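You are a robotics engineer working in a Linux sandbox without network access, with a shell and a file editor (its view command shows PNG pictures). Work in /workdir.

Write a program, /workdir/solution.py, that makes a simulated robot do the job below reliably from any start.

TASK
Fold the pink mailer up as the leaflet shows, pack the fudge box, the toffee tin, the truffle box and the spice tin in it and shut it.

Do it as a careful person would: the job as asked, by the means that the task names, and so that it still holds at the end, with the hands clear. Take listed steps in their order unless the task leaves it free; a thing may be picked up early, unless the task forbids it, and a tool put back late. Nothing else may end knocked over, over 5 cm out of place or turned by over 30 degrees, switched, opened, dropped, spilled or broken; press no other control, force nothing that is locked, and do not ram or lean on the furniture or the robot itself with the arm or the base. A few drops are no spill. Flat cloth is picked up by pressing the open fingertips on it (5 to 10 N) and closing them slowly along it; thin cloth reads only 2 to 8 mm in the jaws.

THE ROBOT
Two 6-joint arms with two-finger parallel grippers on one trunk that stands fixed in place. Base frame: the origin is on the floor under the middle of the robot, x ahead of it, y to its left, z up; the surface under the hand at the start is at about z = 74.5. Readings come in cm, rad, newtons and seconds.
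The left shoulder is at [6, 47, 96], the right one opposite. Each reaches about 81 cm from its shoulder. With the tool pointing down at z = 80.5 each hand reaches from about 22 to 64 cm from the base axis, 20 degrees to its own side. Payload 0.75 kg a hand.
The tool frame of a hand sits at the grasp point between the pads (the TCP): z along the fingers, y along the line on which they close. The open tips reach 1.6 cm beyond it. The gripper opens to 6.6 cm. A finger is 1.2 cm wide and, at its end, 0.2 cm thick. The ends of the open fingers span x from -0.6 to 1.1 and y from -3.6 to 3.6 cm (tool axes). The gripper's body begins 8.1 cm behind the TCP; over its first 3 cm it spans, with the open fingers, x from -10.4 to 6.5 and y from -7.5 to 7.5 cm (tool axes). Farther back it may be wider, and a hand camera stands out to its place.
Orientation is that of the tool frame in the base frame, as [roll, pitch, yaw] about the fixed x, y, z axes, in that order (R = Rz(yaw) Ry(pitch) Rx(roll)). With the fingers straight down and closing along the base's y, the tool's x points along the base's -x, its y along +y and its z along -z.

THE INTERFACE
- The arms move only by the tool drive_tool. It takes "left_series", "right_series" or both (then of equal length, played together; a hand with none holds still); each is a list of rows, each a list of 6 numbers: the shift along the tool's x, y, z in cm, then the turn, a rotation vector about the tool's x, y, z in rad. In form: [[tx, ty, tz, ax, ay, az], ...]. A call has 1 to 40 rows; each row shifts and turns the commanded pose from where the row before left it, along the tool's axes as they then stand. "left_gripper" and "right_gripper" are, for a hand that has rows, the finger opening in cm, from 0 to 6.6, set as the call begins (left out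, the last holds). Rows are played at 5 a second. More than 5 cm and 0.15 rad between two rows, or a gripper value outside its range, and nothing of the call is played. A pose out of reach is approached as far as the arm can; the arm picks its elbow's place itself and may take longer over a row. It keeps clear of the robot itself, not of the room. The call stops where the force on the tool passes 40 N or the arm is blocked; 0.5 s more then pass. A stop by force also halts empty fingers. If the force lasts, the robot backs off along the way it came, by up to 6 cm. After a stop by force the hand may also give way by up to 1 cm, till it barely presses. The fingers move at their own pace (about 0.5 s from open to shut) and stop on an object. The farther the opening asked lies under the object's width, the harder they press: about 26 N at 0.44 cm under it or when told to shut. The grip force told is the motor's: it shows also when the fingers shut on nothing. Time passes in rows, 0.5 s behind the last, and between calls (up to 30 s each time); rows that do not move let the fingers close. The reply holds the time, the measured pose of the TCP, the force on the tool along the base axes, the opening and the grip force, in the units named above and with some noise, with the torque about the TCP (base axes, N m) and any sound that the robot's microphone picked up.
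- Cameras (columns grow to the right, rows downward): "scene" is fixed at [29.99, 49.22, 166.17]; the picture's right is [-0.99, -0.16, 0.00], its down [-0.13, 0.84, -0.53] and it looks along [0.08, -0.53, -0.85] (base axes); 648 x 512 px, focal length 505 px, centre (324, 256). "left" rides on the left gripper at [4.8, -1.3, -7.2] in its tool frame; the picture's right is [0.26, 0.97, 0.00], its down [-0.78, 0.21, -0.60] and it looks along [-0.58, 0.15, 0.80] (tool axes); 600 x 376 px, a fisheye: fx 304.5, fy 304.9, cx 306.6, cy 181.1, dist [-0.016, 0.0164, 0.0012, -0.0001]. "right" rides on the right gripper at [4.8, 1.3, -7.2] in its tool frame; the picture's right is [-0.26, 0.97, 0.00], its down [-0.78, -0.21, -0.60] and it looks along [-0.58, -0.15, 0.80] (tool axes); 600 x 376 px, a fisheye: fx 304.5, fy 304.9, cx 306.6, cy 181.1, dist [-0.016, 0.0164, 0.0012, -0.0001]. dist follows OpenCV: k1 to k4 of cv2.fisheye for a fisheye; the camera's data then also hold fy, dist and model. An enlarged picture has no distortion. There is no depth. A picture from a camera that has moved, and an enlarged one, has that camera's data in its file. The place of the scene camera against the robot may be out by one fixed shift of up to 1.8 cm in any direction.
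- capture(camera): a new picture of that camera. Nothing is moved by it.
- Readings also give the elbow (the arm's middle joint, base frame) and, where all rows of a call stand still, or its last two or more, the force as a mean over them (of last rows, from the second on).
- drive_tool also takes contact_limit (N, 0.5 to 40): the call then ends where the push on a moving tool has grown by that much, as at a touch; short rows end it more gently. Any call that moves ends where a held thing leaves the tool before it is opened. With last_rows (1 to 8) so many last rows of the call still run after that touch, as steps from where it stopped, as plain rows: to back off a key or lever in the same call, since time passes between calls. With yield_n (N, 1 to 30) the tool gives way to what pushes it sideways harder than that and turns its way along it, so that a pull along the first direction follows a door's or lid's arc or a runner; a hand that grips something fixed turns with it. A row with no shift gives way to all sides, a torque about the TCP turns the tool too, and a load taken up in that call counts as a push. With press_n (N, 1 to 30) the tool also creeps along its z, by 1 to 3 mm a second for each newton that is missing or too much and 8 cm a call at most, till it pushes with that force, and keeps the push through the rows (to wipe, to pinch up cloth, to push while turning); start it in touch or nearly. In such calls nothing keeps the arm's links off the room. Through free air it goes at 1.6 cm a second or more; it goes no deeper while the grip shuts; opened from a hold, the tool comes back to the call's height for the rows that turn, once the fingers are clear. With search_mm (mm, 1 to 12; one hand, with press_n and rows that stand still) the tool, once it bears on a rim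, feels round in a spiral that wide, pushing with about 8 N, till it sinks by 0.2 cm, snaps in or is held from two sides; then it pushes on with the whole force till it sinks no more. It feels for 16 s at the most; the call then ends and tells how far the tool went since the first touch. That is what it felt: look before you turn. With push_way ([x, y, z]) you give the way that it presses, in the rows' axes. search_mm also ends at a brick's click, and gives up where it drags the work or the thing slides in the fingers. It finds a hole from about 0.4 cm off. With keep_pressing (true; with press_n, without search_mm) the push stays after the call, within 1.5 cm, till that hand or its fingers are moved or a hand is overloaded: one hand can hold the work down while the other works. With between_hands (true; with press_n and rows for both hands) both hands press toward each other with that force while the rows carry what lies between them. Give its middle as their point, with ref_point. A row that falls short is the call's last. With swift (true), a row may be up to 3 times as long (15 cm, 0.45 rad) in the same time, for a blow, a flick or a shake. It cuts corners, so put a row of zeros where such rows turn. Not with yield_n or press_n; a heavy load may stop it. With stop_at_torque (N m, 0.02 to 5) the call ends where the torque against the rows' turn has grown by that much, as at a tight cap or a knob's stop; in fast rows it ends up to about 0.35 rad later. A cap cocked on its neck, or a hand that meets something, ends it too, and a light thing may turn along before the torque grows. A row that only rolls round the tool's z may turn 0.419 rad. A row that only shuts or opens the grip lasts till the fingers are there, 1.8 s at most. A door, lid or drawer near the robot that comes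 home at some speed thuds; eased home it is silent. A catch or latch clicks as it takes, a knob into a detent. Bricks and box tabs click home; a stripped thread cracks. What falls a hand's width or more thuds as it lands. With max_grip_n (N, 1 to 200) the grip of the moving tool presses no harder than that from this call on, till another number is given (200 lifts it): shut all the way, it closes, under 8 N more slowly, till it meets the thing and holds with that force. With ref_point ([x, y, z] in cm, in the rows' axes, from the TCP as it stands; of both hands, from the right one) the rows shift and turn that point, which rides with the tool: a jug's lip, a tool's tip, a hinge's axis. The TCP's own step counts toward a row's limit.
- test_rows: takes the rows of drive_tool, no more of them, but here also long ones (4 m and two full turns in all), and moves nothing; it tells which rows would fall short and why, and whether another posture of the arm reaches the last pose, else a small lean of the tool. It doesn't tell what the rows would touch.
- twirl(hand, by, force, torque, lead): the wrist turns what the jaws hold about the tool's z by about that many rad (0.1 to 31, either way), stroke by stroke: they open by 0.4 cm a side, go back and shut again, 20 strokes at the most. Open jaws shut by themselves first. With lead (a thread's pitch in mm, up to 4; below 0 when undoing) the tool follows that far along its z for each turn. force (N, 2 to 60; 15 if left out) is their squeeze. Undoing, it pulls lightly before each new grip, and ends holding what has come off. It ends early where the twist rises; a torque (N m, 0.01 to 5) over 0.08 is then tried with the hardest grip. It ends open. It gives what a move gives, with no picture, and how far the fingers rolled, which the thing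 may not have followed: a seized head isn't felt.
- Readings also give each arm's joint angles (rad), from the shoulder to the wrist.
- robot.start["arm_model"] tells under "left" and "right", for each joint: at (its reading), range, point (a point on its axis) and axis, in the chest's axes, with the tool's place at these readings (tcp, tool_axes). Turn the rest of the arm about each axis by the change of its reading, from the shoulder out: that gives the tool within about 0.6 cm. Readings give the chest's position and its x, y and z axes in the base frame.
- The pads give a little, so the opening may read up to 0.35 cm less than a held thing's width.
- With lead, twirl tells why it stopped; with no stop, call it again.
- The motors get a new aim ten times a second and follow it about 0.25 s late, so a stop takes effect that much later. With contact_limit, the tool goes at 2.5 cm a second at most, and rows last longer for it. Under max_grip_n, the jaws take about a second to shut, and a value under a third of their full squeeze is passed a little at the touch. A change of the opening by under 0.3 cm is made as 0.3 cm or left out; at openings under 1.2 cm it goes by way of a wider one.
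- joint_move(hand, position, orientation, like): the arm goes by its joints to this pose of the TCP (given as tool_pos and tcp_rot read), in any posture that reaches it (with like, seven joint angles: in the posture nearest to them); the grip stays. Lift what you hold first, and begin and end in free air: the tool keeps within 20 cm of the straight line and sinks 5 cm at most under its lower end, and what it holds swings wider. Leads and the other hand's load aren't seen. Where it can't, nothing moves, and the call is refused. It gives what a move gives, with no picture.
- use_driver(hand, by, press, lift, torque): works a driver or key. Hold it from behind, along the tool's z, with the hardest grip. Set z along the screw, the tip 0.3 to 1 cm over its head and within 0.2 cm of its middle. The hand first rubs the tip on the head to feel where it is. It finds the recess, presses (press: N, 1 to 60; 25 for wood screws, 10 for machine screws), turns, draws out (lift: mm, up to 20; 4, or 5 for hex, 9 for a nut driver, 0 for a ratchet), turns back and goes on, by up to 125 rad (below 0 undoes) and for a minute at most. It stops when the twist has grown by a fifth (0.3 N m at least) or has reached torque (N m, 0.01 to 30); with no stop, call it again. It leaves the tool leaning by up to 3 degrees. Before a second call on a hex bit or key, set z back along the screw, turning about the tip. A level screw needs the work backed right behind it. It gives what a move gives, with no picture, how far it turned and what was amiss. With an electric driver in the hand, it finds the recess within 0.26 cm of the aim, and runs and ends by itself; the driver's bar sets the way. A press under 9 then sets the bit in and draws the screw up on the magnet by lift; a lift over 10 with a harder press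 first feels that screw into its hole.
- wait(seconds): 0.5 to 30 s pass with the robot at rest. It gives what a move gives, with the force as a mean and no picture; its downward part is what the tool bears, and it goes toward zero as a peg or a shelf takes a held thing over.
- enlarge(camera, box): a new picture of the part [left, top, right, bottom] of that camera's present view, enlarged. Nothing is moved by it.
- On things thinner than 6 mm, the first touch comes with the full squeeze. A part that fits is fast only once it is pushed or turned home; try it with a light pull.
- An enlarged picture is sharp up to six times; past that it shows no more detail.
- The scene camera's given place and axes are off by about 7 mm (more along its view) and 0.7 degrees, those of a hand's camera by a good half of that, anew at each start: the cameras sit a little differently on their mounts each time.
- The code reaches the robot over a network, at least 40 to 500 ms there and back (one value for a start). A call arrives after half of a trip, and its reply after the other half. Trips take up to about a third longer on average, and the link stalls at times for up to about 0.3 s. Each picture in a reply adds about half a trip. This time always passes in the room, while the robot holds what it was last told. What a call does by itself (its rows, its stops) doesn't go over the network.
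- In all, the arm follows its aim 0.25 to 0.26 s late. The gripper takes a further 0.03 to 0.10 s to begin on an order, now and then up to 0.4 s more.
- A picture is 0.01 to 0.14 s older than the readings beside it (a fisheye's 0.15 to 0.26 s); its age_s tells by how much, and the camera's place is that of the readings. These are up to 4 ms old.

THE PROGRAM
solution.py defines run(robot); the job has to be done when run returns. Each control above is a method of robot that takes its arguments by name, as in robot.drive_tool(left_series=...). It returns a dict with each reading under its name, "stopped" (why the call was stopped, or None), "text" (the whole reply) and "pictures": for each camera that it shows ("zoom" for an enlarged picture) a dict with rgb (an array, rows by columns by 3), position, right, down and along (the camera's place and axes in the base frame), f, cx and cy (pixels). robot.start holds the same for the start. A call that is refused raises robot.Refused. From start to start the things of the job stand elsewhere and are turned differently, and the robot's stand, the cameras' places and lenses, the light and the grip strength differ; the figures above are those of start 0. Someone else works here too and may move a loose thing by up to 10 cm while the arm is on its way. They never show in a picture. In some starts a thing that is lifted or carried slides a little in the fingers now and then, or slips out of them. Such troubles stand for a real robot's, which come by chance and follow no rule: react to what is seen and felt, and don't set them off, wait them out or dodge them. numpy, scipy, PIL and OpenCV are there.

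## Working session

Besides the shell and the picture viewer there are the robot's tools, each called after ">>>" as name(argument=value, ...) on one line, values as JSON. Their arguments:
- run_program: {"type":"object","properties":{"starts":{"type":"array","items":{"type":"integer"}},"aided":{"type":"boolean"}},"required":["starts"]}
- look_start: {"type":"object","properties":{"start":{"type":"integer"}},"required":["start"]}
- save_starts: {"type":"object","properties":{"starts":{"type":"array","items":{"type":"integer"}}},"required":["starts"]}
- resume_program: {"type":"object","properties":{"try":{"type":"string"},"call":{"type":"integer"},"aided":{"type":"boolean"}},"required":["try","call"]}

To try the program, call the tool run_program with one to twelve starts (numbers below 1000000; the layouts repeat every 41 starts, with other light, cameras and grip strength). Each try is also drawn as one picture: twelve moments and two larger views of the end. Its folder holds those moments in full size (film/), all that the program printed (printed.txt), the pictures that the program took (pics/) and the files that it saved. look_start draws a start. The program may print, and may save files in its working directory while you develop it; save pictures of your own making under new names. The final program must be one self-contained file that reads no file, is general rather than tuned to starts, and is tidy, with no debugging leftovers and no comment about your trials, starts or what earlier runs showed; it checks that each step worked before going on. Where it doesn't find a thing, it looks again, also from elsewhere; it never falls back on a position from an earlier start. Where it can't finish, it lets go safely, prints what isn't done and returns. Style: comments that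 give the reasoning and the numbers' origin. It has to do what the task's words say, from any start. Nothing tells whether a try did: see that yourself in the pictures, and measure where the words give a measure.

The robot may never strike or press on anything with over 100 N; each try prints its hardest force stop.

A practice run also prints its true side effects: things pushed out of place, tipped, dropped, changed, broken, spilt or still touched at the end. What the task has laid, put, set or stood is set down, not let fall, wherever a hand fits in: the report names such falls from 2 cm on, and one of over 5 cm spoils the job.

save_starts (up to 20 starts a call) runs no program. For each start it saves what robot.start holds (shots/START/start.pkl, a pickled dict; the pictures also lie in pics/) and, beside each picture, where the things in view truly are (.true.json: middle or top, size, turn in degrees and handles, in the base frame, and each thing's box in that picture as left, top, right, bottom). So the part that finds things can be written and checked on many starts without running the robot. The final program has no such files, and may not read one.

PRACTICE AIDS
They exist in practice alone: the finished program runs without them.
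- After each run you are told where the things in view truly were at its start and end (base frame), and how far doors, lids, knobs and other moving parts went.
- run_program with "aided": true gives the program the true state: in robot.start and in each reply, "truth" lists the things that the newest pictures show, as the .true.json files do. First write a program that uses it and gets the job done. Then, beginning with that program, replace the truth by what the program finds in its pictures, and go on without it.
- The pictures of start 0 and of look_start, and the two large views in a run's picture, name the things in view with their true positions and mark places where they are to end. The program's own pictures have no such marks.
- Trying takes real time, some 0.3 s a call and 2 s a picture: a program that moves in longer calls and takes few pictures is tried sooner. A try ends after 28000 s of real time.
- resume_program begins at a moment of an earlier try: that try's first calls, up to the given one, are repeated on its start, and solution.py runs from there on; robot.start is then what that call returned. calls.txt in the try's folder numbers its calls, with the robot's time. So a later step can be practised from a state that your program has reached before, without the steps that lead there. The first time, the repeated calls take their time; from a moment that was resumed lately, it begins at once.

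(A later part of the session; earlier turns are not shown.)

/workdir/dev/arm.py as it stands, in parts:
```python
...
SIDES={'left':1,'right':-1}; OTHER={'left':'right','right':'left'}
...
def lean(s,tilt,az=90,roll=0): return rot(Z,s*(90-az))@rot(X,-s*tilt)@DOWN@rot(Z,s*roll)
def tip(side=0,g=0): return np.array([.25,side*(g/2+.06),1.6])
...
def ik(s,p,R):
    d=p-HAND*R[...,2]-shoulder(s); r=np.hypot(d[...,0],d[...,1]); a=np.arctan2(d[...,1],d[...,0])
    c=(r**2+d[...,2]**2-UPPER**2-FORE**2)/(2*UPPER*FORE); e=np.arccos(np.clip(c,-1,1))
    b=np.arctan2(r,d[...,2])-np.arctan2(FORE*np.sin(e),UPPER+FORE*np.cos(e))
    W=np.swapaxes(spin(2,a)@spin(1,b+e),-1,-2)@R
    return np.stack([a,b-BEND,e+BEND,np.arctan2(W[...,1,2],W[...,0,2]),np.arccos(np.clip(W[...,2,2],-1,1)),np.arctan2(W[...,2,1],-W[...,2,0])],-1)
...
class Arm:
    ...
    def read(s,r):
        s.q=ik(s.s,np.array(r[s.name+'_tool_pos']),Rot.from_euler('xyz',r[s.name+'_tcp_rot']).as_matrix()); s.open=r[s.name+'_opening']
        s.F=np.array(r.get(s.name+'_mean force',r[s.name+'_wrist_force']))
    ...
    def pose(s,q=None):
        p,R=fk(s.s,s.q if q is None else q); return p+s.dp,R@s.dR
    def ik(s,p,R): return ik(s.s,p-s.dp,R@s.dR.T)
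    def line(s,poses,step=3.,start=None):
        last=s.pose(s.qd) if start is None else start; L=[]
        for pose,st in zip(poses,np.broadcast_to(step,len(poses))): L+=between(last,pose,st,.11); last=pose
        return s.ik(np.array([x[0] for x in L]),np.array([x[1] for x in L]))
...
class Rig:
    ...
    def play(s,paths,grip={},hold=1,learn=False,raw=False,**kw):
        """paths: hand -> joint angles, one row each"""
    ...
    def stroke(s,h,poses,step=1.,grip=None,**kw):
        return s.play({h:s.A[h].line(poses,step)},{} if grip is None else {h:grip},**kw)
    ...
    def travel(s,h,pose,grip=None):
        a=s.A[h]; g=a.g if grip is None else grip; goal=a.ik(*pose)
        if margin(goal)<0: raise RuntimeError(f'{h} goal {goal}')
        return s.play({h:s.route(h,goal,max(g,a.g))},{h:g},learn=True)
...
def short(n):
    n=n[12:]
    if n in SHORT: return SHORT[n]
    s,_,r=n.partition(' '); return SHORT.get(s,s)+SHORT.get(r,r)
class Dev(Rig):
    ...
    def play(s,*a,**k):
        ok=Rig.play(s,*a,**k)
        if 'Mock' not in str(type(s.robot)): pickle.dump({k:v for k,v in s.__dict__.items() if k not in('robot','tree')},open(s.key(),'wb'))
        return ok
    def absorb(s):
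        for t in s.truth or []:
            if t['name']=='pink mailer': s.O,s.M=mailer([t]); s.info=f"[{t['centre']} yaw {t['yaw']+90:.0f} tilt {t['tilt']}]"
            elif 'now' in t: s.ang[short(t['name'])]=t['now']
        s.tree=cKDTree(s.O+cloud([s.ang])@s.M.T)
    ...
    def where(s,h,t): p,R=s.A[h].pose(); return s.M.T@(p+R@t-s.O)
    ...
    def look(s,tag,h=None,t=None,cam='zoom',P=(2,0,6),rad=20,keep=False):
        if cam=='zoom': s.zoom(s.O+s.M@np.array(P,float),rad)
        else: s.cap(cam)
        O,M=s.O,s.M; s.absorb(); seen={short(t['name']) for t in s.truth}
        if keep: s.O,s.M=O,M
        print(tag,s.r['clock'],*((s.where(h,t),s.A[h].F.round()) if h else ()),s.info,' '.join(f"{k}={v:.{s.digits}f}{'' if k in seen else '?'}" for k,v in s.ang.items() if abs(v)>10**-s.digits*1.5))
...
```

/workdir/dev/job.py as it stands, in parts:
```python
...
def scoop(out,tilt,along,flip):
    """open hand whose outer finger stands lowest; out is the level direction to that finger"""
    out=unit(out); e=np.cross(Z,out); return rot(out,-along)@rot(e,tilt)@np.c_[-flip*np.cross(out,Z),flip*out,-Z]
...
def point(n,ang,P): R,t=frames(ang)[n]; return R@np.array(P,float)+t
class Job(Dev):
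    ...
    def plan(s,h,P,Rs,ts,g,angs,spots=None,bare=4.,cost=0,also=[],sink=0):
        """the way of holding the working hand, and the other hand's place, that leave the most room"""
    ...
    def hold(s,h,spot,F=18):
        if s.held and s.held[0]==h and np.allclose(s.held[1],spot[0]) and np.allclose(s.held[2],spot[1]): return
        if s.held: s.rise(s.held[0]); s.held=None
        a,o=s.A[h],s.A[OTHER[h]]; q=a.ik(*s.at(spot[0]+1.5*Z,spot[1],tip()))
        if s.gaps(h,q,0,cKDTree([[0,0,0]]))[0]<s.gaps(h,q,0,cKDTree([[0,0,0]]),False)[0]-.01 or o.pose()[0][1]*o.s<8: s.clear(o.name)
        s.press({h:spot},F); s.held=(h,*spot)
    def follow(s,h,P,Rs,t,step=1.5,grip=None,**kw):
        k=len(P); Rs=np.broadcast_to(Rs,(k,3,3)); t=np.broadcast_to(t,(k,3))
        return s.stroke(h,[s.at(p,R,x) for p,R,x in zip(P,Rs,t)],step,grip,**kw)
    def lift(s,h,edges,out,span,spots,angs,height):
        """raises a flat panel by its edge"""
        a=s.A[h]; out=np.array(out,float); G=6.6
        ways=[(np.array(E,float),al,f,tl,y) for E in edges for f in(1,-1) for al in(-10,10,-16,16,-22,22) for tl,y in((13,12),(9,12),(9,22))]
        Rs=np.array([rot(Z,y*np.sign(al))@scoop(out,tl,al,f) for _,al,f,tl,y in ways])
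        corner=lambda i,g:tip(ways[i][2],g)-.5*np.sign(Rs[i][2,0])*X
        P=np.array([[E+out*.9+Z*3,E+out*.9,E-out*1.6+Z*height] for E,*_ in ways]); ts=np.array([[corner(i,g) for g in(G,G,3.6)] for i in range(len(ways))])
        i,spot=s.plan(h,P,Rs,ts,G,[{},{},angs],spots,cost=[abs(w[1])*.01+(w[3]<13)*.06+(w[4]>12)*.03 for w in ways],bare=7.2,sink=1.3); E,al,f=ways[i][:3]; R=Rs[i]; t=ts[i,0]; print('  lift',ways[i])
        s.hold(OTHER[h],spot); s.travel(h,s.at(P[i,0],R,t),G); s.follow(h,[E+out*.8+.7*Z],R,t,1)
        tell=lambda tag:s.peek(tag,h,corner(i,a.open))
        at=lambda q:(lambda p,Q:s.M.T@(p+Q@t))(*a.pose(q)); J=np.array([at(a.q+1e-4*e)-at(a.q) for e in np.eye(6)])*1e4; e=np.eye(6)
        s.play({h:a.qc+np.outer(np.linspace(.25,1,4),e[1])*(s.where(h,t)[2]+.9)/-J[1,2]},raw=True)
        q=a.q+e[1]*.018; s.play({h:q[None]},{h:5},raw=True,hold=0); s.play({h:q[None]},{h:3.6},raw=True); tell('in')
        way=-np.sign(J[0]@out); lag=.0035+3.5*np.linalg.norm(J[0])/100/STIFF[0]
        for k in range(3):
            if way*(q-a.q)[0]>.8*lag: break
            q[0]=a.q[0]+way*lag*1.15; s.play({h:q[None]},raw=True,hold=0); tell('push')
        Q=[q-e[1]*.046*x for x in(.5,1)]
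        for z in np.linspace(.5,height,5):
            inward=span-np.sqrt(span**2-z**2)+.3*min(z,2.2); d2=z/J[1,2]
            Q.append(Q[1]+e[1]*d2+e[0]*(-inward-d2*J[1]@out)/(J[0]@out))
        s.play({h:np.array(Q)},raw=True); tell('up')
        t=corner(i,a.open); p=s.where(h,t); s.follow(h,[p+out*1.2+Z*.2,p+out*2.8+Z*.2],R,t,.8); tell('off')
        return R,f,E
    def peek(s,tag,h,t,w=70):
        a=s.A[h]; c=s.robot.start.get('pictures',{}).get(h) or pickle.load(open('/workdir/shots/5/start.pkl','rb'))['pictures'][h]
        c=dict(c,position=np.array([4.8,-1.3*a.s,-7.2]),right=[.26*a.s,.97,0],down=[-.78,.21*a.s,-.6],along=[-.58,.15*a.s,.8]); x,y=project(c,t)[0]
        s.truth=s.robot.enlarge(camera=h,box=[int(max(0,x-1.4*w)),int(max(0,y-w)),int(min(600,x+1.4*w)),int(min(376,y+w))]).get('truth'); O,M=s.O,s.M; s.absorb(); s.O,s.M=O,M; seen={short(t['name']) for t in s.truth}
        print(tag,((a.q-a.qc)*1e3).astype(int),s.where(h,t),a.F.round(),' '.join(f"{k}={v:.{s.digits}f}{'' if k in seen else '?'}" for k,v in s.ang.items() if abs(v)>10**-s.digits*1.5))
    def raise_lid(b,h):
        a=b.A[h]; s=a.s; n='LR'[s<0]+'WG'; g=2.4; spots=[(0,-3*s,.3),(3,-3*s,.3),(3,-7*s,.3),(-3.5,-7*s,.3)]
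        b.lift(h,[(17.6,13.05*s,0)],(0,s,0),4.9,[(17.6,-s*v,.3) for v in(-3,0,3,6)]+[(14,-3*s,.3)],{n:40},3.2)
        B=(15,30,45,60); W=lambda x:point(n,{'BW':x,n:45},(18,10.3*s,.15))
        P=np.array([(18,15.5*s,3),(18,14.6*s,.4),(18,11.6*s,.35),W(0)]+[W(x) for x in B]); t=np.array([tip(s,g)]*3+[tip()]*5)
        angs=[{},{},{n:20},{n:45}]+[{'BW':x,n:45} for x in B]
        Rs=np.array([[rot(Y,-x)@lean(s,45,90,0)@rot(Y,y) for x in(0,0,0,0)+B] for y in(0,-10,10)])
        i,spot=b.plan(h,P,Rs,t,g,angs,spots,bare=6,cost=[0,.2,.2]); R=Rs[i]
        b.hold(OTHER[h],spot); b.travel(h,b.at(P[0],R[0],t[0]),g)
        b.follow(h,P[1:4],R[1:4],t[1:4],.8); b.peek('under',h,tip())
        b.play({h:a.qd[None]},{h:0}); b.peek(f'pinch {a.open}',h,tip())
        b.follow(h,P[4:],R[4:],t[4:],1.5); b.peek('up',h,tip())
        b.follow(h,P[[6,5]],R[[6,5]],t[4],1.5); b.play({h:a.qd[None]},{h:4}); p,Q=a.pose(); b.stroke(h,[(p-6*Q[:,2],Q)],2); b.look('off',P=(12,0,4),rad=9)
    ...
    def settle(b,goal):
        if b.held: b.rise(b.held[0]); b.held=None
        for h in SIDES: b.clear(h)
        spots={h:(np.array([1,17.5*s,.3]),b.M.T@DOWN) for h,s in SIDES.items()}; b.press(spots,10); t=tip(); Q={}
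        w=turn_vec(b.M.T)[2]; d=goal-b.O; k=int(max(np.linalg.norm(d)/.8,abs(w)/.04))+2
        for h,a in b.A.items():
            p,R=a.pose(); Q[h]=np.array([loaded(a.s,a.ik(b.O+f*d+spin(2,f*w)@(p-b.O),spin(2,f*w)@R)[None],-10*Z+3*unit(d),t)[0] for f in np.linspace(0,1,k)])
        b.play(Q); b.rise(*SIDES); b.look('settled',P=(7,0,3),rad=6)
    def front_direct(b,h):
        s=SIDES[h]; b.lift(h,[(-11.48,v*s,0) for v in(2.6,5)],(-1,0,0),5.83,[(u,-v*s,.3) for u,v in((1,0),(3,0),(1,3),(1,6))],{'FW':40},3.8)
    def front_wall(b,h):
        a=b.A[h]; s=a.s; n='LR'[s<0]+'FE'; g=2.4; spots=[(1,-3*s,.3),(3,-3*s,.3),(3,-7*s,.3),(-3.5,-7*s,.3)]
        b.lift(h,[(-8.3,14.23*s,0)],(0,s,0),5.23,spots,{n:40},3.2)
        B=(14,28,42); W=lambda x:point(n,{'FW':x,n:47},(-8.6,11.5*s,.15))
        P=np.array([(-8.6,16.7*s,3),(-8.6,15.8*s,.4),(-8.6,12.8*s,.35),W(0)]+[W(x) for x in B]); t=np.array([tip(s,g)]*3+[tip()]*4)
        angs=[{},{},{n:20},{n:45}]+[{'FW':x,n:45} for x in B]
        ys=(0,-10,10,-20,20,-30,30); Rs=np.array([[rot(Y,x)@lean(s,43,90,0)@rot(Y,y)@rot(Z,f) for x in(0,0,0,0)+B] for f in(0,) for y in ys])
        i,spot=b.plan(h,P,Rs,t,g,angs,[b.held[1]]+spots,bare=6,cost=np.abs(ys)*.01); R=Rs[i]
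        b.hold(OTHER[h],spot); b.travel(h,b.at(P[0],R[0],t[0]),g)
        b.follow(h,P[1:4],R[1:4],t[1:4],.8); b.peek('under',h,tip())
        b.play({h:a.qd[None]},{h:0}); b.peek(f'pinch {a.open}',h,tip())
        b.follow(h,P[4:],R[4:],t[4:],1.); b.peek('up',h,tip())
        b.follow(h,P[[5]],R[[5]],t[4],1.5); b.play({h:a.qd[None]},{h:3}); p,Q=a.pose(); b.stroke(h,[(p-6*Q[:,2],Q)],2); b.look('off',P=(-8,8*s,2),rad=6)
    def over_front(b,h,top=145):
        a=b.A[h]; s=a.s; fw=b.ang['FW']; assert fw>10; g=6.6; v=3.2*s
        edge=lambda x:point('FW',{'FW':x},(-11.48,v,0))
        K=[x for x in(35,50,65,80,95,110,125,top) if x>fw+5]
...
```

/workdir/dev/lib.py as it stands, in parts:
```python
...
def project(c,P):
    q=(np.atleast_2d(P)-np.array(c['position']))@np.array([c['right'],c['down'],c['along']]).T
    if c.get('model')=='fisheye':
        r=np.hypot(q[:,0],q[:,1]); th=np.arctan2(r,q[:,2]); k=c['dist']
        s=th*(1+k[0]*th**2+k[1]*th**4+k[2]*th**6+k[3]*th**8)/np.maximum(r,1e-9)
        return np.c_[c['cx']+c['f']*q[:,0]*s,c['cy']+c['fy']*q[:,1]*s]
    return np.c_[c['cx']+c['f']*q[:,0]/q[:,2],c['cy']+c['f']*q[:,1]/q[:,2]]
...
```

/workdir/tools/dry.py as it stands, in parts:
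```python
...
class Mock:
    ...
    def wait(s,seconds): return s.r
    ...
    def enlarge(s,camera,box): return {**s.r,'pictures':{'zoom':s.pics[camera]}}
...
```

```bash
cd /workdir; cat > solution.py <<'E'
import sys; sys.path.insert(0,'/workdir/dev')
from job import *
def run(robot):
    b=Job(robot); b.ang.update(BW=39,LID=11,LWG=18); b.truth=None; b.absorb(); h='left'; a=b.A[h]; e=np.eye(6)
    b.hold('right',(np.array([1,-3,.3]),lean(-1,0,90,-90)))
    def ang(n,t):
        c=dict(pickle.load(open('/workdir/shots/5/start.pkl','rb'))['pictures'][h],position=np.array([4.8,-1.3,-7.2]),right=[.26,.97,0],down=[-.78,.21,-.6],along=[-.58,.15,.8]); x,y=project(c,t)[0]
        T=robot.enlarge(camera=h,box=[int(x-60),int(y-40),int(x+40),int(y+40)]).get('truth') or []
        return [x['now'] for x in T if 'now' in x and short(x['name'])==n],[x['centre'][:2]+[x['yaw']+90] for x in T if x['name']=='pink mailer']
    def trial(n,E,out,span,tl,al,y,f,N1,N2,rows):
        E=np.array(E,float); out=np.array(out,float); R=rot(Z,y)@scoop(out,tl,al,f); cor=lambda g:tip(f,g)-.5*np.sign(R[2,0])*X*(al!=0); t=cor(6.6)
        b.travel(h,b.at(E+out*.8+2.5*Z,R,t),6.6)
        b.follow(h,[E+out*.7+.7*Z],R,t,1)
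        at=lambda q:(lambda p,Q:b.M.T@(p+Q@t))(*a.pose(q)); J=np.array([at(a.q+1e-4*x)-at(a.q) for x in e])*1e4
        b.play({h:a.qc+np.outer(np.linspace(.25,1,4),e[1])*(b.where(h,t)[2]+.9)/-J[1,2]},raw=True)
        L=lambda:print('  ',a.open,b.r[h+'_gripper_force'],b.where(h,cor(a.open)),*ang(n,cor(a.open)),((a.q-a.qc)*1e3).astype(int))
        print(tl,al,y,f,N1,N2); L()
        q=a.q+e[1]*.018; b.play({h:q[None]},{h:0},raw=True,hold=3,max_grip_n=N1); L()
        q=a.q+e[1]*.014; b.play({h:q[None]},{h:0},raw=True,hold=1,max_grip_n=N2); L()
        p,Q=a.pose(); q=a.q.copy(); P=[q-e[1]*.01,q-e[1]*.025]+[a.ik(p+b.M@(Z*z-out*.5*(span-np.sqrt(span**2-z*z))),Q)-e[1]*.025 for z in np.linspace(.6,3.6,6)]
        k=0
        for m in rows: b.play({h:np.array(P[k:k+m])},raw=True,hold=0); k+=m; L()
        b.play({h:a.qd[None]},{h:6.6},max_grip_n=200); p,Q=a.pose(); b.stroke(h,[(p+3*Z,Q)],2); L()
    trial('LFE',(-8.3,14.23,0),(0,1,0),5.23,13,-10,-12,1,5,2.5,[2,2,2,2])
E
tools/py tools/dry.py t94.5 | tail -1 | cut -c1-200
```

```text
dry ok 116.1
```

>>> resume_program(try="041_start5", call=48, aided=true)

```text
start 5: the program ran to its end; ended at 120 s after 23 calls; force stops 0; side effects: gift is still touched; picture: runs/051_start5/film.png
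truly, at the start (base frame, cm): pink mailer middle [33.4, -2.4, 74.6], turned -93.0 degrees; fudge box middle [41.5, 40.4, 76.3], turned 143.0 degrees; pink mailer inside top [33.8, -2.4, 74.8], turned -93.0 degrees; toffee tin middle [35.6, 33.6, 76.3], turned 132.0 degrees; truffle box middle [34.4, -45.9, 76.3], turned 6.0 degrees; spice tin middle [34.0, -36.9, 76.3], turned -5.0 degrees; pink mailer left outer wall middle [34.2, 9.8, 74.6], turned to -0.0 degrees (shut 90.0, open 0.0); pink mailer left wall top middle [34.4, 13.1, 74.6], turned to 0.0 degrees (shut 90.0, open 0.0); pink mailer left inner wall middle [34.6, 16.2, 74.6], turned to 0.0 degrees (shut 90.0, open 0.0); pink mailer left front ear middle [25.7, 9.6, 74.6], turned to -0.0 degrees (shut 90.0, open 0.0); pink mailer left back ear middle [42.5, 8.6, 74.6], turned to 0.0 degrees (shut 90.0, open 0.0); pink mailer right inner wall middle [32.3, -21.0, 74.6], turned to 0.0 degrees (shut 90.0, open 0.0); pink mailer right wall top middle [32.5, -17.8, 74.6], turned to 0.0 degrees (shut 90.0, open 0.0); pink mailer front wall middle [24.9, -1.9, 74.6], turned to 0.0 degrees (shut 90.0, open 0.0); pink mailer back wall middle [42.0, -2.9, 74.6], turned to -0.0 degrees (shut 90.0, open 0.0); pink mailer right outer wall middle [32.7, -14.6, 74.6], turned to -0.0 degrees (shut 90.0, open 0.0)
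truly, at the end (base frame, cm): pink mailer middle [35.6, -1.4, 74.6], turned -89.0 degrees; fudge box middle [41.5, 40.4, 76.3], turned 143.0 degrees; pink mailer inside top [36.0, -1.4, 74.8], turned -89.0 degrees; toffee tin middle [35.6, 33.6, 76.3], turned 132.0 degrees; truffle box middle [34.4, -45.9, 76.3], turned 6.0 degrees; spice tin middle [34.0, -36.9, 76.3], turned -5.0 degrees; pink mailer back wall middle [43.5, -1.3, 76.5], turned to 39.0 degrees (shut 90.0, open 0.0); pink mailer left front ear middle [27.1, 10.0, 74.7], turned to 0.2 degrees (shut 90.0, open 0.0); pink mailer right outer wall middle [35.7, -13.6, 74.7], turned to 0.1 degrees (shut 90.0, open 0.0); pink mailer front wall middle [27.1, -1.5, 74.6], turned to 0.0 degrees (shut 90.0, open 0.0); pink mailer right back ear middle [43.5, -12.8, 76.4], turned to 0.6 degrees (shut 90.0, open 0.0); pink mailer left outer wall middle [35.5, 10.9, 74.7], turned to 0.0 degrees (shut 90.0, open 0.0); pink mailer right wall top middle [35.7, -16.9, 74.7], turned to -0.2 degrees (shut 90.0, open 0.0); pink mailer right front ear middle [27.3, -12.9, 74.7], turned to 1.2 degrees (shut 90.0, open 0.0); pink mailer left wall top middle [35.4, 14.1, 74.7], turned to -0.2 degrees (shut 90.0, open 0.0); pink mailer left inner wall middle [35.4, 17.3, 74.7], turned to 0.2 degrees (shut 90.0, open 0.0)
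truly, parts that move: pink mailer left outer wall turns from 90 (shut) to 0 (open) degrees: -0 at the start, -0 to 0.1 on the way, 0 at the end; pink mailer left wall top turns from 90 (shut) to 0 (open) degrees: 0 at the start, -0.2 to 0 on the way, -0.2 at the end; pink mailer left inner wall turns from 90 (shut) to 0 (open) degrees: 0 at the start, 0 to 0.2 on the way, 0.2 at the end; pink mailer left front ear turns from 90 (shut) to 0 (open) degrees: -0 at the start, -0 to 13.1 on the way, 0.2 at the end; pink mailer left back ear turns from 90 (shut) to 0 (open) degrees: 0 at the start, 0 to 0 on the way, 0 at the end; pink mailer right inner wall turns from 90 (shut) to 0 (open) degrees: 0 at the start, 0 to 0.2 on the way, 0.2 at the end; pink mailer right wall top turns from 90 (shut) to 0 (open) degrees: 0 at the start, -0.2 to 0 on the way, -0.2 at the end; pink mailer front wall turns from 90 (shut) to 0 (open) degrees: 0 at the start, 0 to 0 on the way, 0 at the end
13 -10 -12 1 5 2.5
   6.58 0.1 [-8.26 14.9   0.15] [0.0] [[35.6, -1.2, 0.0]] [ -1 -41   1  -1   5  -2]
   5.05 2.3 [-8.38 14.51  0.14] [0.0] [[35.6, -1.3, 0.0]] [  2 -15   2   8   2  -9]
   4.44 1.9 [-8.4  14.4   0.13] [-0.0] [[35.6, -1.3, 0.0]] [  3 -12   0   1   4   0]
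   3.74 2.0 [-8.42 14.35  0.23] [1.2] [[35.6, -1.4, 0.0]] [  2  21   5   9   0 -10]
   3.39 2.3 [-8.47 14.19  1.32] [13.1] [[35.6, -1.4, 0.0]] [ 4 23  8  2 -1  6]
   2.0 0.1 [-8.64 13.02  2.87] [0.2] [[35.6, -1.4, 1.0]] [ 0 19  7 -2 -3  5]
   0.0 3.7 [-8.83 11.75  4.18] [0.2] [[35.6, -1.4, 1.0]] [ 1 19 10 -2 -3  6]
   6.58 0.2 [-8.18 14.95  6.65] [0.2] [[35.6, -1.4, 1.0]] [ 1 18 13 -3 -6  9]
```

```bash
cd /workdir; python3 - <<'E'
s=open('solution.py').read()
s=s.replace("out*.5*(span","out*(span").replace("np.linspace(.6,3.6,6)","np.linspace(.3,3.6,12)").replace("hold=3,max","hold=5,max")
s=s.replace("trial('LFE',(-8.3,14.23,0),(0,1,0),5.23,13,-10,-12,1,5,2.5,[2,2,2,2])","trial('LFE',(-8.3,14.23,0),(0,1,0),5.23,13,-10,-12,1,5,5,[5,3,3,3]); b.hold('right',(np.array([1,0,.3]),lean(-1,25,100,-90)))\n    trial('FW',(-11.48,5,0),(-1,0,0),5.83,9,-10,-22,1,5,5,[5,3,3,3])")
open('solution.py','w').write(s)
E
tools/py tools/dry.py t94.5 | tail -1 | cut -c1-200
```

```text
dry ok 142.7
```

>>> resume_program(try="041_start5", call=48, aided=true)

```text
start 5: the program ran to its end; ended at 147 s after 46 calls; force stops 0; side effects: gift is still touched; picture: runs/052_start5/film.png
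truly, at the start (base frame, cm): pink mailer middle [33.4, -2.4, 74.6], turned -93.0 degrees; fudge box middle [41.5, 40.4, 76.3], turned 143.0 degrees; pink mailer inside top [33.8, -2.4, 74.8], turned -93.0 degrees; toffee tin middle [35.6, 33.6, 76.3], turned 132.0 degrees; truffle box middle [34.4, -45.9, 76.3], turned 6.0 degrees; spice tin middle [34.0, -36.9, 76.3], turned -5.0 degrees; pink mailer left outer wall middle [34.2, 9.8, 74.6], turned to -0.0 degrees (shut 90.0, open 0.0); pink mailer left wall top middle [34.4, 13.1, 74.6], turned to 0.0 degrees (shut 90.0, open 0.0); pink mailer left inner wall middle [34.6, 16.2, 74.6], turned to 0.0 degrees (shut 90.0, open 0.0); pink mailer left front ear middle [25.7, 9.6, 74.6], turned to -0.0 degrees (shut 90.0, open 0.0); pink mailer left back ear middle [42.5, 8.6, 74.6], turned to 0.0 degrees (shut 90.0, open 0.0); pink mailer right inner wall middle [32.3, -21.0, 74.6], turned to 0.0 degrees (shut 90.0, open 0.0); pink mailer right wall top middle [32.5, -17.8, 74.6], turned to 0.0 degrees (shut 90.0, open 0.0); pink mailer front wall middle [24.9, -1.9, 74.6], turned to 0.0 degrees (shut 90.0, open 0.0); pink mailer back wall middle [42.0, -2.9, 74.6], turned to -0.0 degrees (shut 90.0, open 0.0); pink mailer right outer wall middle [32.7, -14.6, 74.6], turned to -0.0 degrees (shut 90.0, open 0.0)
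truly, at the end (base frame, cm): pink mailer middle [36.4, -2.2, 74.6], turned -92.0 degrees; fudge box middle [41.5, 40.4, 76.3], turned 143.0 degrees; pink mailer inside top [36.8, -2.2, 74.8], turned -92.0 degrees; toffee tin middle [35.6, 33.6, 76.3], turned 132.0 degrees; truffle box middle [34.4, -45.9, 76.3], turned 6.0 degrees; spice tin middle [34.0, -36.9, 76.3], turned -5.0 degrees; pink mailer back wall middle [44.3, -2.5, 76.5], turned to 39.0 degrees (shut 90.0, open 0.0); pink mailer left front ear middle [28.4, 9.3, 75.7], turned to 26.0 degrees (shut 90.0, open 0.0); pink mailer front wall middle [27.9, -1.9, 74.6], turned to 0.0 degrees (shut 90.0, open 0.0); pink mailer right outer wall middle [35.9, -14.4, 74.7], turned to 0.1 degrees (shut 90.0, open 0.0); pink mailer right back ear middle [43.7, -14.0, 76.4], turned to 0.6 degrees (shut 90.0, open 0.0); pink mailer left outer wall middle [36.8, 10.0, 74.7], turned to 0.0 degrees (shut 90.0, open 0.0); pink mailer left back ear middle [44.6, 9.0, 76.4], turned to 0.0 degrees (shut 90.0, open 0.0); pink mailer lid middle [50.1, -2.7, 82.5], turned to 11.0 degrees (shut 90.0, open 0.0); pink mailer right front ear middle [27.5, -13.4, 74.7], turned to 1.1 degrees (shut 90.0, open 0.0); pink mailer right wall top middle [35.8, -17.7, 74.7], turned to -0.2 degrees (shut 90.0, open 0.0)
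truly, parts that move: pink mailer left outer wall turns from 90 (shut) to 0 (open) degrees: -0 at the start, -0 to -0 on the way, 0 at the end; pink mailer left wall top turns from 90 (shut) to 0 (open) degrees: 0 at the start, -0.2 to 0 on the way, -0.2 at the end; pink mailer left inner wall turns from 90 (shut) to 0 (open) degrees: 0 at the start, 0 to 0.2 on the way, 0.2 at the end; pink mailer left front ear turns from 90 (shut) to 0 (open) degrees: -0 at the start, -0 to 32.9 on the way, 26 at the end; pink mailer left back ear turns from 90 (shut) to 0 (open) degrees: 0 at the start, 0 to 0 on the way, 0 at the end; pink mailer right inner wall turns from 90 (shut) to 0 (open) degrees: 0 at the start, 0 to 0.2 on the way, 0.2 at the end; pink mailer right wall top turns from 90 (shut) to 0 (open) degrees: 0 at the start, -0.2 to 0 on the way, -0.2 at the end; pink mailer front wall turns from 90 (shut) to 0 (open) degrees: 0 at the start, 0 to 0 on the way, 0 at the end
13 -10 -12 1 5 5
   6.55 0.1 [-8.25 14.85  0.14] [0.0] [[35.6, -1.3, 0.0]] [ -1 -41   2  -2   3  -3]
   4.87 2.6 [-8.39 14.38  0.15] [0.0] [[35.6, -1.4, 0.0]] [  3 -14   1   5   5  -2]
   3.89 2.5 [-8.46 14.2   0.15] [0.3] [[35.6, -1.5, 1.0]] [  3 -12   0   6   6  -7]
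   2.58 3.9 [-8.53 13.97  0.95] [9.5] [[35.6, -1.6, 1.0]] [ 5 25  8  6 -1  1]
   1.91 3.3 [-8.6  13.69  1.81] [19.3] [[35.5, -1.6, 1.0]] [ 8 24 15  7 -2  0]
   1.74 3.7 [-8.58 13.17  2.94] [32.9] [[35.5, -1.6, 1.0]] [10 19 16  4  1  2]
   0.0 0.0 [-8.67 11.04  4.84] [26.1] [[35.5, -1.6, 1.0]] [3 3 8 2 4 0]
   6.58 0.0 [-7.93 14.17  7.26] [26.1] [[35.5, -1.6, 1.0]] [ 0 18 12 -1 -8  0]
9 -10 -22 1 5 5
   6.58 0.2 [-12.26   5.24  -0.01] [0.0] [[35.5, -1.8, 1.0]] [  0 -35  -6   8   4  -9]
   4.15 1.2 [-11.53   4.95  -0.  ] [-0.0] [[35.6, -1.9, 1.0]] [ -7 -15   0   3   9  -7]
   2.35 3.6 [-10.91   4.75   0.01] [0.0] [[36.0, -2.1, 0.0]] [ -3 -12   0   1   6  -3]
   0.0 0.0 [-9.69  4.46  1.03] [-0.0] [[36.4, -2.2, -2.0]] [ 0 25  1  7  2 -3]
   0.0 0.0 [-9.65  4.47  1.91] [0.0] [[36.4, -2.2, -2.0]] [-3 24  3 10  3 -8]
   0.0 0.1 [-9.31  4.55  2.73] [0.0] [[36.4, -2.2, -2.0]] [ -4  23   7  11   0 -10]
   0.0 0.0 [-8.74  4.6   3.66] [0.0] [[36.4, -2.2, -2.0]] [-3 21  9 11  0 -9]
   6.58 0.0 [-11.74   5.99   6.23] [0.0] [[36.4, -2.2, -2.0]] [-2 20 11  4  0 -5]
```

```bash
cd /workdir; python3 - <<'E'
s=open('dev/job.py').read()
i=s.index("        q=a.q+e[1]*.018; s.play({h:q[None]},{h:5}"); j=s.index("    def peek")
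s=s[:i]+'''        s.play({h:(a.q+e[1]*.018)[None]},{h:0},raw=True,hold=5,max_grip_n=5)
        s.play({h:(a.q+e[1]*.014)[None]},raw=True,hold=0); tell(f'in {a.open}')
        p,Q=a.pose(); arc=[a.ik(p+s.M@(Z*z-out*(span-np.sqrt(span**2-z*z))),Q) for z in np.linspace(0,height,11)]
        s.play({h:np.array([a.q-e[1]*.01]+[q-e[1]*.025 for q in arc])},raw=True,hold=0); tell(f'up {a.open}')
        p,Q=a.pose(); s.play({h:a.line([(p+s.M@(out*1.5+Z*1.5),Q)],1)},{h:6.6},max_grip_n=200); tell('off')
        return R,f,E
'''+s[j:]
s=s.replace("for tl,y in((13,12),(9,12),(9,22))]","for tl,y in((13,10),)]").replace("for al in(-10,10,-16,16,-22,22)","for al in(-10,10,-16,16)")
s=s.replace("s.follow(h,[E+out*.8+.7*Z],R,t,1)","s.follow(h,[E+out*.7+.7*Z],R,t,1)")
i=s.index("    def front_direct"); j=s.index("    def front_wall"); s=s[:i]+s[j:]
open('dev/job.py','w').write(s)
E
cat > solution.py <<'E'
import sys; sys.path.insert(0,'/workdir/dev')
from job import *
def run(robot):
    b=Job(robot); b.ang.update(BW=39,LID=11,LWG=18); b.truth=None; b.absorb()
    b.front_wall('left')
    if 'Mock' in str(type(robot)): b.ang.update(FW=21,LFE=24); b.truth=None; b.absorb()
    b.over_front('left')
E
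tools/py tools/dry.py t94.5 | tail -1 | cut -c1-200
```

```text
dry ok 151.3
```

>>> resume_program(try="041_start5", call=48, aided=true)

```text
start 5: the program crashed; ended at 130 s after 25 calls; force stops 1, the hardest at 40 N; side effects: gift is still touched; picture: runs/053_start5/film.png
truly, at the start (base frame, cm): pink mailer middle [33.4, -2.4, 74.6], turned -93.0 degrees; fudge box middle [41.5, 40.4, 76.3], turned 143.0 degrees; pink mailer inside top [33.8, -2.4, 74.8], turned -93.0 degrees; toffee tin middle [35.6, 33.6, 76.3], turned 132.0 degrees; truffle box middle [34.4, -45.9, 76.3], turned 6.0 degrees; spice tin middle [34.0, -36.9, 76.3], turned -5.0 degrees; pink mailer left outer wall middle [34.2, 9.8, 74.6], turned to -0.0 degrees (shut 90.0, open 0.0); pink mailer left wall top middle [34.4, 13.1, 74.6], turned to 0.0 degrees (shut 90.0, open 0.0); pink mailer left inner wall middle [34.6, 16.2, 74.6], turned to 0.0 degrees (shut 90.0, open 0.0); pink mailer left front ear middle [25.7, 9.6, 74.6], turned to -0.0 degrees (shut 90.0, open 0.0); pink mailer left back ear middle [42.5, 8.6, 74.6], turned to 0.0 degrees (shut 90.0, open 0.0); pink mailer right inner wall middle [32.3, -21.0, 74.6], turned to 0.0 degrees (shut 90.0, open 0.0); pink mailer right wall top middle [32.5, -17.8, 74.6], turned to 0.0 degrees (shut 90.0, open 0.0); pink mailer front wall middle [24.9, -1.9, 74.6], turned to 0.0 degrees (shut 90.0, open 0.0); pink mailer back wall middle [42.0, -2.9, 74.6], turned to -0.0 degrees (shut 90.0, open 0.0); pink mailer right outer wall middle [32.7, -14.6, 74.6], turned to -0.0 degrees (shut 90.0, open 0.0)
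truly, at the end (base frame, cm): pink mailer middle [36.3, -3.5, 74.6], turned -84.0 degrees; fudge box middle [41.5, 40.4, 76.3], turned 143.0 degrees; pink mailer inside top [36.7, -3.5, 74.8], turned -84.0 degrees; toffee tin middle [35.6, 33.6, 76.3], turned 132.0 degrees; truffle box middle [34.4, -45.9, 76.3], turned 6.0 degrees; spice tin middle [34.0, -36.9, 76.3], turned -5.0 degrees; pink mailer left inner wall middle [34.2, 15.0, 74.7], turned to 0.2 degrees (shut 90.0, open 0.0); pink mailer back wall middle [44.2, -2.6, 76.5], turned to 38.2 degrees (shut 90.0, open 0.0); pink mailer left wall top middle [34.5, 11.9, 74.7], turned to -0.2 degrees (shut 90.0, open 0.0); pink mailer front wall middle [27.8, -4.5, 74.7], turned to 0.0 degrees (shut 90.0, open 0.0); pink mailer left outer wall middle [34.9, 8.7, 74.7], turned to 0.0 degrees (shut 90.0, open 0.0); pink mailer right outer wall middle [37.7, -15.7, 74.7], turned to 0.0 degrees (shut 90.0, open 0.0); pink mailer left front ear middle [26.7, 6.7, 75.7], turned to 24.7 degrees (shut 90.0, open 0.0); pink mailer right back ear middle [45.4, -14.0, 76.4], turned to 0.6 degrees (shut 90.0, open 0.0); pink mailer right front ear middle [29.2, -15.9, 74.7], turned to 1.1 degrees (shut 90.0, open 0.0); pink mailer right wall top middle [38.0, -18.9, 74.7], turned to -0.2 degrees (shut 90.0, open 0.0)
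truly, parts that move: pink mailer left outer wall turns from 90 (shut) to 0 (open) degrees: -0 at the start, -0 to -0 on the way, 0 at the end; pink mailer left wall top turns from 90 (shut) to 0 (open) degrees: 0 at the start, -0.2 to 0 on the way, -0.2 at the end; pink mailer left inner wall turns from 90 (shut) to 0 (open) degrees: 0 at the start, 0 to 0.2 on the way, 0.2 at the end; pink mailer left front ear turns from 90 (shut) to 0 (open) degrees: -0 at the start, -0 to 51.9 on the way, 24.7 at the end; pink mailer left back ear turns from 90 (shut) to 0 (open) degrees: 0 at the start, 0 to 0 on the way, 0 at the end; pink mailer right inner wall turns from 90 (shut) to 0 (open) degrees: 0 at the start, 0 to 0.2 on the way, 0.2 at the end; pink mailer right wall top turns from 90 (shut) to 0 (open) degrees: 0 at the start, -0.2 to 0 on the way, -0.2 at the end; pink mailer front wall turns from 90 (shut) to 0 (open) degrees: 0 at the start, 0 to 0 on the way, 0 at the end
  plan 0 [3.85 4.71 7.55] hold ((1, -3, 0.3), 0, 90, -90) [2.65 7.8  4.45] 5.6
  lift (array([-8.3 , 14.23,  0.  ]), -10, 1, 13, 10)
in 4.03 [  3 -12   0   1   6   0] [-8.37 14.16  0.16] [1. 1. 3.] BW=39 LID=11? LWG=18?
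up 1.19 [ 8  8 13  6  5 -1] [-8.42 12.22  4.03] [-2.  8. -1.] BW=39 LID=11? LFE=52 LWG=18?
off [-2 20 -7 -3  0  2] [-8.07 16.53  5.01] [ 7. -9. -7.] BW=39 LID=11? LFE=24 LWG=18?
  plan 0 [2.05 1.7  4.77] hold (array([ 1. , -3. ,  0.3]), 0, 90, -90) [2.65 7.8  4.45] 7.3
   NOTE 120.2 ['stopped in row 8 (left hand): the force on the tool passed its limit at 40 N (the readings are from after the stop); the commanded pose is now the measured one']
under [0 0 0 0 0 0] [-8.22 13.65  1.5 ] [ 1. -2.  1.] BW=39 LID=11? LFE=24 LWG=18?
pinch 0.0 [ 0  0  1 -1  0  1] [-8.24 13.67  1.49] [ 0.  0. -0.] BW=39 LID=11? LFE=24 LWG=18?
up [ -1 -10   8   0  -1  -3] [-6.69 10.88  3.25] [-10.   6.   6.] BW=38 LID=11? LFE=38 LWG=18?
off 129.8 [[36.3, -3.5, 74.6] yaw 6 tilt 0] BW=38 LID=11? LFE=25 LWG=18?
Traceback (most recent call last):
  File "solution.py", line 7, in run
    b.over_front('left')
    ~~~~~~~~~~~~^^^^^^^^
  File "/workdir/dev/job.py", line 132, in over_front
    a=b.A[h]; s=a.s; fw=b.ang['FW']; assert fw>10; g=6.6; v=3.2*s
                                            ^^^^^
AssertionError
```

```bash
cd /workdir; python3 - <<'E'
s=open('dev/job.py').read()
s=s.replace("n='LR'[s<0]+'FE'; g=2.4; spots=[(1,-3*s,.3),(3,-3*s,.3),(3,-7*s,.3),(-3.5,-7*s,.3)]\n        b.lift(","n='LR'[s<0]+'FE'; g=5; spots=[(1,-3*s,.3),(3,-3*s,.3),(3,-7*s,.3),(-3.5,-7*s,.3)]\n        if b.ang[n]<15: b.lift(")
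s=s.replace("""P=np.array([(-8.6,16.7*s,3),(-8.6,15.8*s,.4),(-8.6,12.8*s,.35),W(0)]""","""P=np.array([(-8.6,18.5*s,2.5),(-8.6,17.6*s,.45),(-8.6,12.4*s,.45),W(0)]""")
s=s.replace("""b.follow(h,P[1:4],R[1:4],t[1:4],.8); b.peek('under',h,tip())
        b.play({h:a.qd[None]},{h:0}); b.peek(f'pinch {a.open}',h,tip())
        b.follow(h,P[4:],R[4:],t[4:],1.); ""","""b.follow(h,P[1:3],R[1:3],t[1:3],1.); b.peek('under',h,t[0])
        b.follow(h,P[3:4],R[3:4],t[3:4],.7,grip=0); b.peek(f'pinch {a.open}',h,tip())
        b.follow(h,P[4:],R[4:],t[4:],1.); """)
open('dev/job.py','w').write(s)
E
sed -i 's/LWG=18); b.truth=None; b.absorb()$/LWG=18,LFE=24); b.truth=None; b.absorb()/' solution.py; sed -n '50,64p' runs/053_start5/calls.txt
```

```text
50 98.5 s drive_tool
51 100.4 s drive_tool
52 101.3 s drive_tool
53 103.0 s drive_tool
54 104.5 s drive_tool
55 106.2 s drive_tool
56 108.2 s drive_tool
57 109.2 s drive_tool
58 109.4 s enlarge
59 112.7 s drive_tool
60 112.9 s enlarge
61 114.5 s drive_tool
62 114.7 s enlarge
63 118.0 s drive_tool
64 120.2 s drive_tool
```

>>> resume_program(try="053_start5", call=61, aided=true)

```text
start 5: the program ran to its end; ended at 162 s after 39 calls; force stops 0; side effects: gift right inner is still touched; picture: runs/054_start5/film.png
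truly, at the start (base frame, cm): pink mailer middle [33.4, -2.4, 74.6], turned -93.0 degrees; fudge box middle [41.5, 40.4, 76.3], turned 143.0 degrees; pink mailer inside top [33.8, -2.4, 74.8], turned -93.0 degrees; toffee tin middle [35.6, 33.6, 76.3], turned 132.0 degrees; truffle box middle [34.4, -45.9, 76.3], turned 6.0 degrees; spice tin middle [34.0, -36.9, 76.3], turned -5.0 degrees; pink mailer left outer wall middle [34.2, 9.8, 74.6], turned to -0.0 degrees (shut 90.0, open 0.0); pink mailer left wall top middle [34.4, 13.1, 74.6], turned to 0.0 degrees (shut 90.0, open 0.0); pink mailer left inner wall middle [34.6, 16.2, 74.6], turned to 0.0 degrees (shut 90.0, open 0.0); pink mailer left front ear middle [25.7, 9.6, 74.6], turned to -0.0 degrees (shut 90.0, open 0.0); pink mailer left back ear middle [42.5, 8.6, 74.6], turned to 0.0 degrees (shut 90.0, open 0.0); pink mailer right inner wall middle [32.3, -21.0, 74.6], turned to 0.0 degrees (shut 90.0, open 0.0); pink mailer right wall top middle [32.5, -17.8, 74.6], turned to 0.0 degrees (shut 90.0, open 0.0); pink mailer front wall middle [24.9, -1.9, 74.6], turned to 0.0 degrees (shut 90.0, open 0.0); pink mailer back wall middle [42.0, -2.9, 74.6], turned to -0.0 degrees (shut 90.0, open 0.0); pink mailer right outer wall middle [32.7, -14.6, 74.6], turned to -0.0 degrees (shut 90.0, open 0.0)
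truly, at the end (base frame, cm): pink mailer middle [42.2, -2.5, 74.7], turned -109.0 degrees; fudge box middle [41.5, 40.4, 76.3], turned 143.0 degrees; pink mailer inside top [42.5, -2.6, 74.8], turned -109.0 degrees; toffee tin middle [35.6, 33.6, 76.3], turned 132.0 degrees; truffle box middle [34.4, -45.9, 76.3], turned 6.0 degrees; spice tin middle [34.0, -36.9, 76.3], turned -5.0 degrees; pink mailer right inner wall middle [36.1, -20.1, 74.6], turned to 0.5 degrees (shut 90.0, open 0.0); pink mailer right wall top middle [37.1, -17.1, 74.6], turned to -0.4 degrees (shut 90.0, open 0.0); pink mailer right outer wall middle [38.2, -14.1, 74.7], turned to -0.1 degrees (shut 90.0, open 0.0); pink mailer right back ear middle [45.8, -15.9, 76.4], turned to 0.8 degrees (shut 90.0, open 0.0); pink mailer front wall middle [34.2, 0.3, 75.4], turned to 15.6 degrees (shut 90.0, open 0.0); pink mailer right front ear middle [30.6, -10.6, 75.5], turned to 1.4 degrees (shut 90.0, open 0.0); pink mailer left front ear middle [38.2, 10.8, 76.4], turned to 24.8 degrees (shut 90.0, open 0.0); pink mailer right lid wing middle [51.9, -16.7, 82.5], turned to 0.1 degrees (shut 90.0, open 0.0); pink mailer back wall middle [49.7, -5.1, 76.5], turned to 38.4 degrees (shut 90.0, open 0.0); pink mailer left outer wall middle [46.2, 9.1, 74.7], turned to 0.6 degrees (shut 90.0, open 0.0)
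truly, parts that move: pink mailer left outer wall turns from 90 (shut) to 0 (open) degrees: -0 at the start, -0 to 0.6 on the way, 0.6 at the end; pink mailer left wall top turns from 90 (shut) to 0 (open) degrees: 0 at the start, -0.2 to 0 on the way, -0.2 at the end; pink mailer left inner wall turns from 90 (shut) to 0 (open) degrees: 0 at the start, 0 to 0.2 on the way, 0.2 at the end; pink mailer left front ear turns from 90 (shut) to 0 (open) degrees: -0 at the start, -0 to 51.9 on the way, 24.8 at the end; pink mailer left back ear turns from 90 (shut) to 0 (open) degrees: 0 at the start, 0 to 0 on the way, 0 at the end; pink mailer right inner wall turns from 90 (shut) to 0 (open) degrees: 0 at the start, 0 to 0.9 on the way, 0.5 at the end; pink mailer right wall top turns from 90 (shut) to 0 (open) degrees: 0 at the start, -0.4 to 1 on the way, -0.4 at the end; pink mailer front wall turns from 90 (shut) to 0 (open) degrees: 0 at the start, 0 to 34.6 on the way, 15.6 at the end
  plan 0 [2.05 1.7  4.5 ] hold (array([ 1. , -3. ,  0.3]), 0, 90, -90) [2.65 7.8  4.61] 7.2
under [  5 -19  17 -22   9  25] [-8.38 12.55  0.57] [-6. 12. 11.] BW=39 LID=11? LFE=24 LWG=18?
pinch 0.32 [ -1 -20 -13   0   6 -30] [-8.53 10.38  2.42] [ 1. -5.  6.] BW=39 LID=11? LFE=41 LWG=18?
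up [ -6 -26  10   4  16  13] [-7.06 10.71  4.09] [-15.  14.  15.] FW=33 BW=39 LID=11? LFE=48 LWG=18?
off 130.6 [[35.6, -1.6, 74.6] yaw 1 tilt 0] FW=14 BW=39 LID=11? LFE=25 LWG=18?
  plan 17 [3.5  1.65 5.81] hold ((2, -17.5, 0.3), 0, 90, -90) [2.64 7.8  7.72] 7.4
(-1, -10, 7)
{} [ -2 -17  -9  10   8  -4] [-12.28   3.26   0.47] [ 0. -3.  5.] FW=14 BW=39? LID=11? LFE=25 LWG=18?
{'FW': 35} [-7 17  9  0  7  1] [-10.68   3.45   1.38] [-6.  8. -5.] FW=16 BW=39? LID=11? LFE=25 LWG=18?
{'FW': 50} [-14  28   9   6  11  -6] [-10.01   3.57   1.92] [-7.  5. -8.] FW=19 BW=39? LID=11? LFE=25 LWG=18? ROW=2
{'FW': 65} [-16  25  16   4   5   0] [-8.94  3.62  2.55] [-8.  8. -5.] FW=23 BW=39? LID=11? LFE=25 LWG=18? ROW=3
{'FW': 80} [-17 -13  22   2   8   3] [-7.65  3.7   3.31] [-16.  18.   2.] FW=29 BW=39? LID=11? LFE=25 LWG=18? ROW=4 RFE=2
{'FW': 95} [-15 -12  17   2  13   7] [-6.58  3.64  3.87] [-15.  20.   2.] FW=31 BW=39? LID=11? LFE=25 LWG=18? ROW=5
{'FW': 110} [-14 -10  14   4  16   7] [-5.44  3.64  3.66] [-16.  21.   3.] FW=32 BW=39? LID=11? LFE=25 LWG=18? ROW=4
{'FW': 125} [-13  -8  10   3  15   3] [-4.37  3.51  3.23] [-14.  18.   3.] FW=35 BW=39 LID=11? LFE=25 LWG=18? ROW=4
{'FW': 145} [-10  -8   4   0  23   0] [-3.02  3.26  2.43] [-14.  14.   3.] FW=30 BW=39 LID=11? LFE=25 LWG=18?
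off [ 0 27 -8  9  6 -7] [-9.4   3.69  7.4 ] [ 5. -8. -7.] FW=16 BW=38 LID=11? LFE=25 LWG=18?
later 157.5 [[42.2, -2.5, 74.7] yaw -19 tilt 0] FW=16 BW=38 LID=11? LFE=25 LWG=18?
```

```bash
cd /workdir; python3 - <<'E'
s=open('dev/job.py').read()
i=s.index("    def front_wall")
s=s[:i]+'''    def front_wall(b,h):
        s=SIDES[h]; b.lift(h,[(-11.48,v*s,0) for v in(2.6,5)],(-1,0,0),5.83,[(u,-v*s,.3) for u,v in((1,0),(3,0),(1,3),(1,6))],{'FW':40},3.8)
    def over_front(b,h,top=147):
        a=b.A[h]; s=a.s; fw=b.ang['FW']; assert fw>10; g=6.6; v=2.6*s
        edge=lambda x:point('FW',{'FW':x},(-11.48,v,0)); d=min(1.7,edge(fw)[2]-.4); low=lambda x:edge(x)+d*np.array([.22,0,-.97])+.25*X
        K=[x for x in(fw,)+tuple(range(25,140,12))+(top,) if x==fw or x>fw+5]
        P=[low(fw)+[-1.3,0,2],low(fw)-1.2*X]+[low(x) if x<77 else point('FW',{'FW':x},(-9.9,v,0)) for x in K]
        angs=[{},{}]+[{'FW':x} for x in K]
        ways=[(f,al,tl) for f in(1,-1) for al in(0,-10,10,-20,20,-30,30) for tl in(13,7)]
        Rs=np.array([[scoop(-X,tl,al,f)]*len(P) for f,al,tl in ways]); ts=np.array([[tip(f,g)]*len(P) for f,al,tl in ways])
        i,spot=b.plan(h,np.array(P),Rs,ts,g,angs,[b.held[1],(3,-3*s,.3),(3,-7*s,.3),(3,-12*s,.3),(2,-17.5*s,.3)],bare=7.2,cost=[.1*(w[2]<10) for w in ways]); R=Rs[i,0]; t=ts[i,0]; print(ways[i])
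        b.hold(OTHER[h],spot); b.travel(h,b.at(P[0],R,t),g)
        for j in range(1,len(P),3):
            b.follow(h,P[j:j+3],R,t,1.,hold=0); b.peek(angs[j:j+3][-1],h,t)
        b.follow(h,[point('FW',{'FW':x},(-9.9,v,-.8)) for x in(120,95,70)]+[(-9.5,v,8)],R,t,2); b.peek('off',h,t); b.robot.wait(seconds=3); b.look('later',P=(-6,0,3),rad=5)
'''
open('dev/job.py','w').write(s)
E
cat > solution.py <<'E'
import sys; sys.path.insert(0,'/workdir/dev')
from job import *
def run(robot):
    b=Job(robot); b.ang.update(BW=39,LID=11,LWG=18); b.truth=None; b.absorb()
    b.settle(np.array([37.5,-1.2,74.5]))
    if 'Mock' in str(type(robot)): b.O=np.array([37.5,-1.2,74.5]); b.M=np.eye(3)
    b.front_wall('left')
    if 'Mock' in str(type(robot)): b.ang.update(FW=21); b.truth=None; b.absorb()
    b.look('',P=(-8,0,1),rad=4); b.over_front('left')
E
tools/py tools/dry.py t94.5 | grep -E "plan|lift|dry|Err" | cut -c1-200
```

```text
  plan 12 [3.91 0.78 5.01] hold ((1, 0, 0.3), 25, 100, -90) [2.13 5.96 4.82] 4.4
  lift (array([-11.48,   5.  ,   0.  ]), -10, -1, 13, 10)
  plan 16 [ 4.2  -0.75  6.3 ] hold ((2, -17.5, 0.3), 0, 90, -90) [2.66 7.66 6.74] 7.3
dry ok 152.9
```

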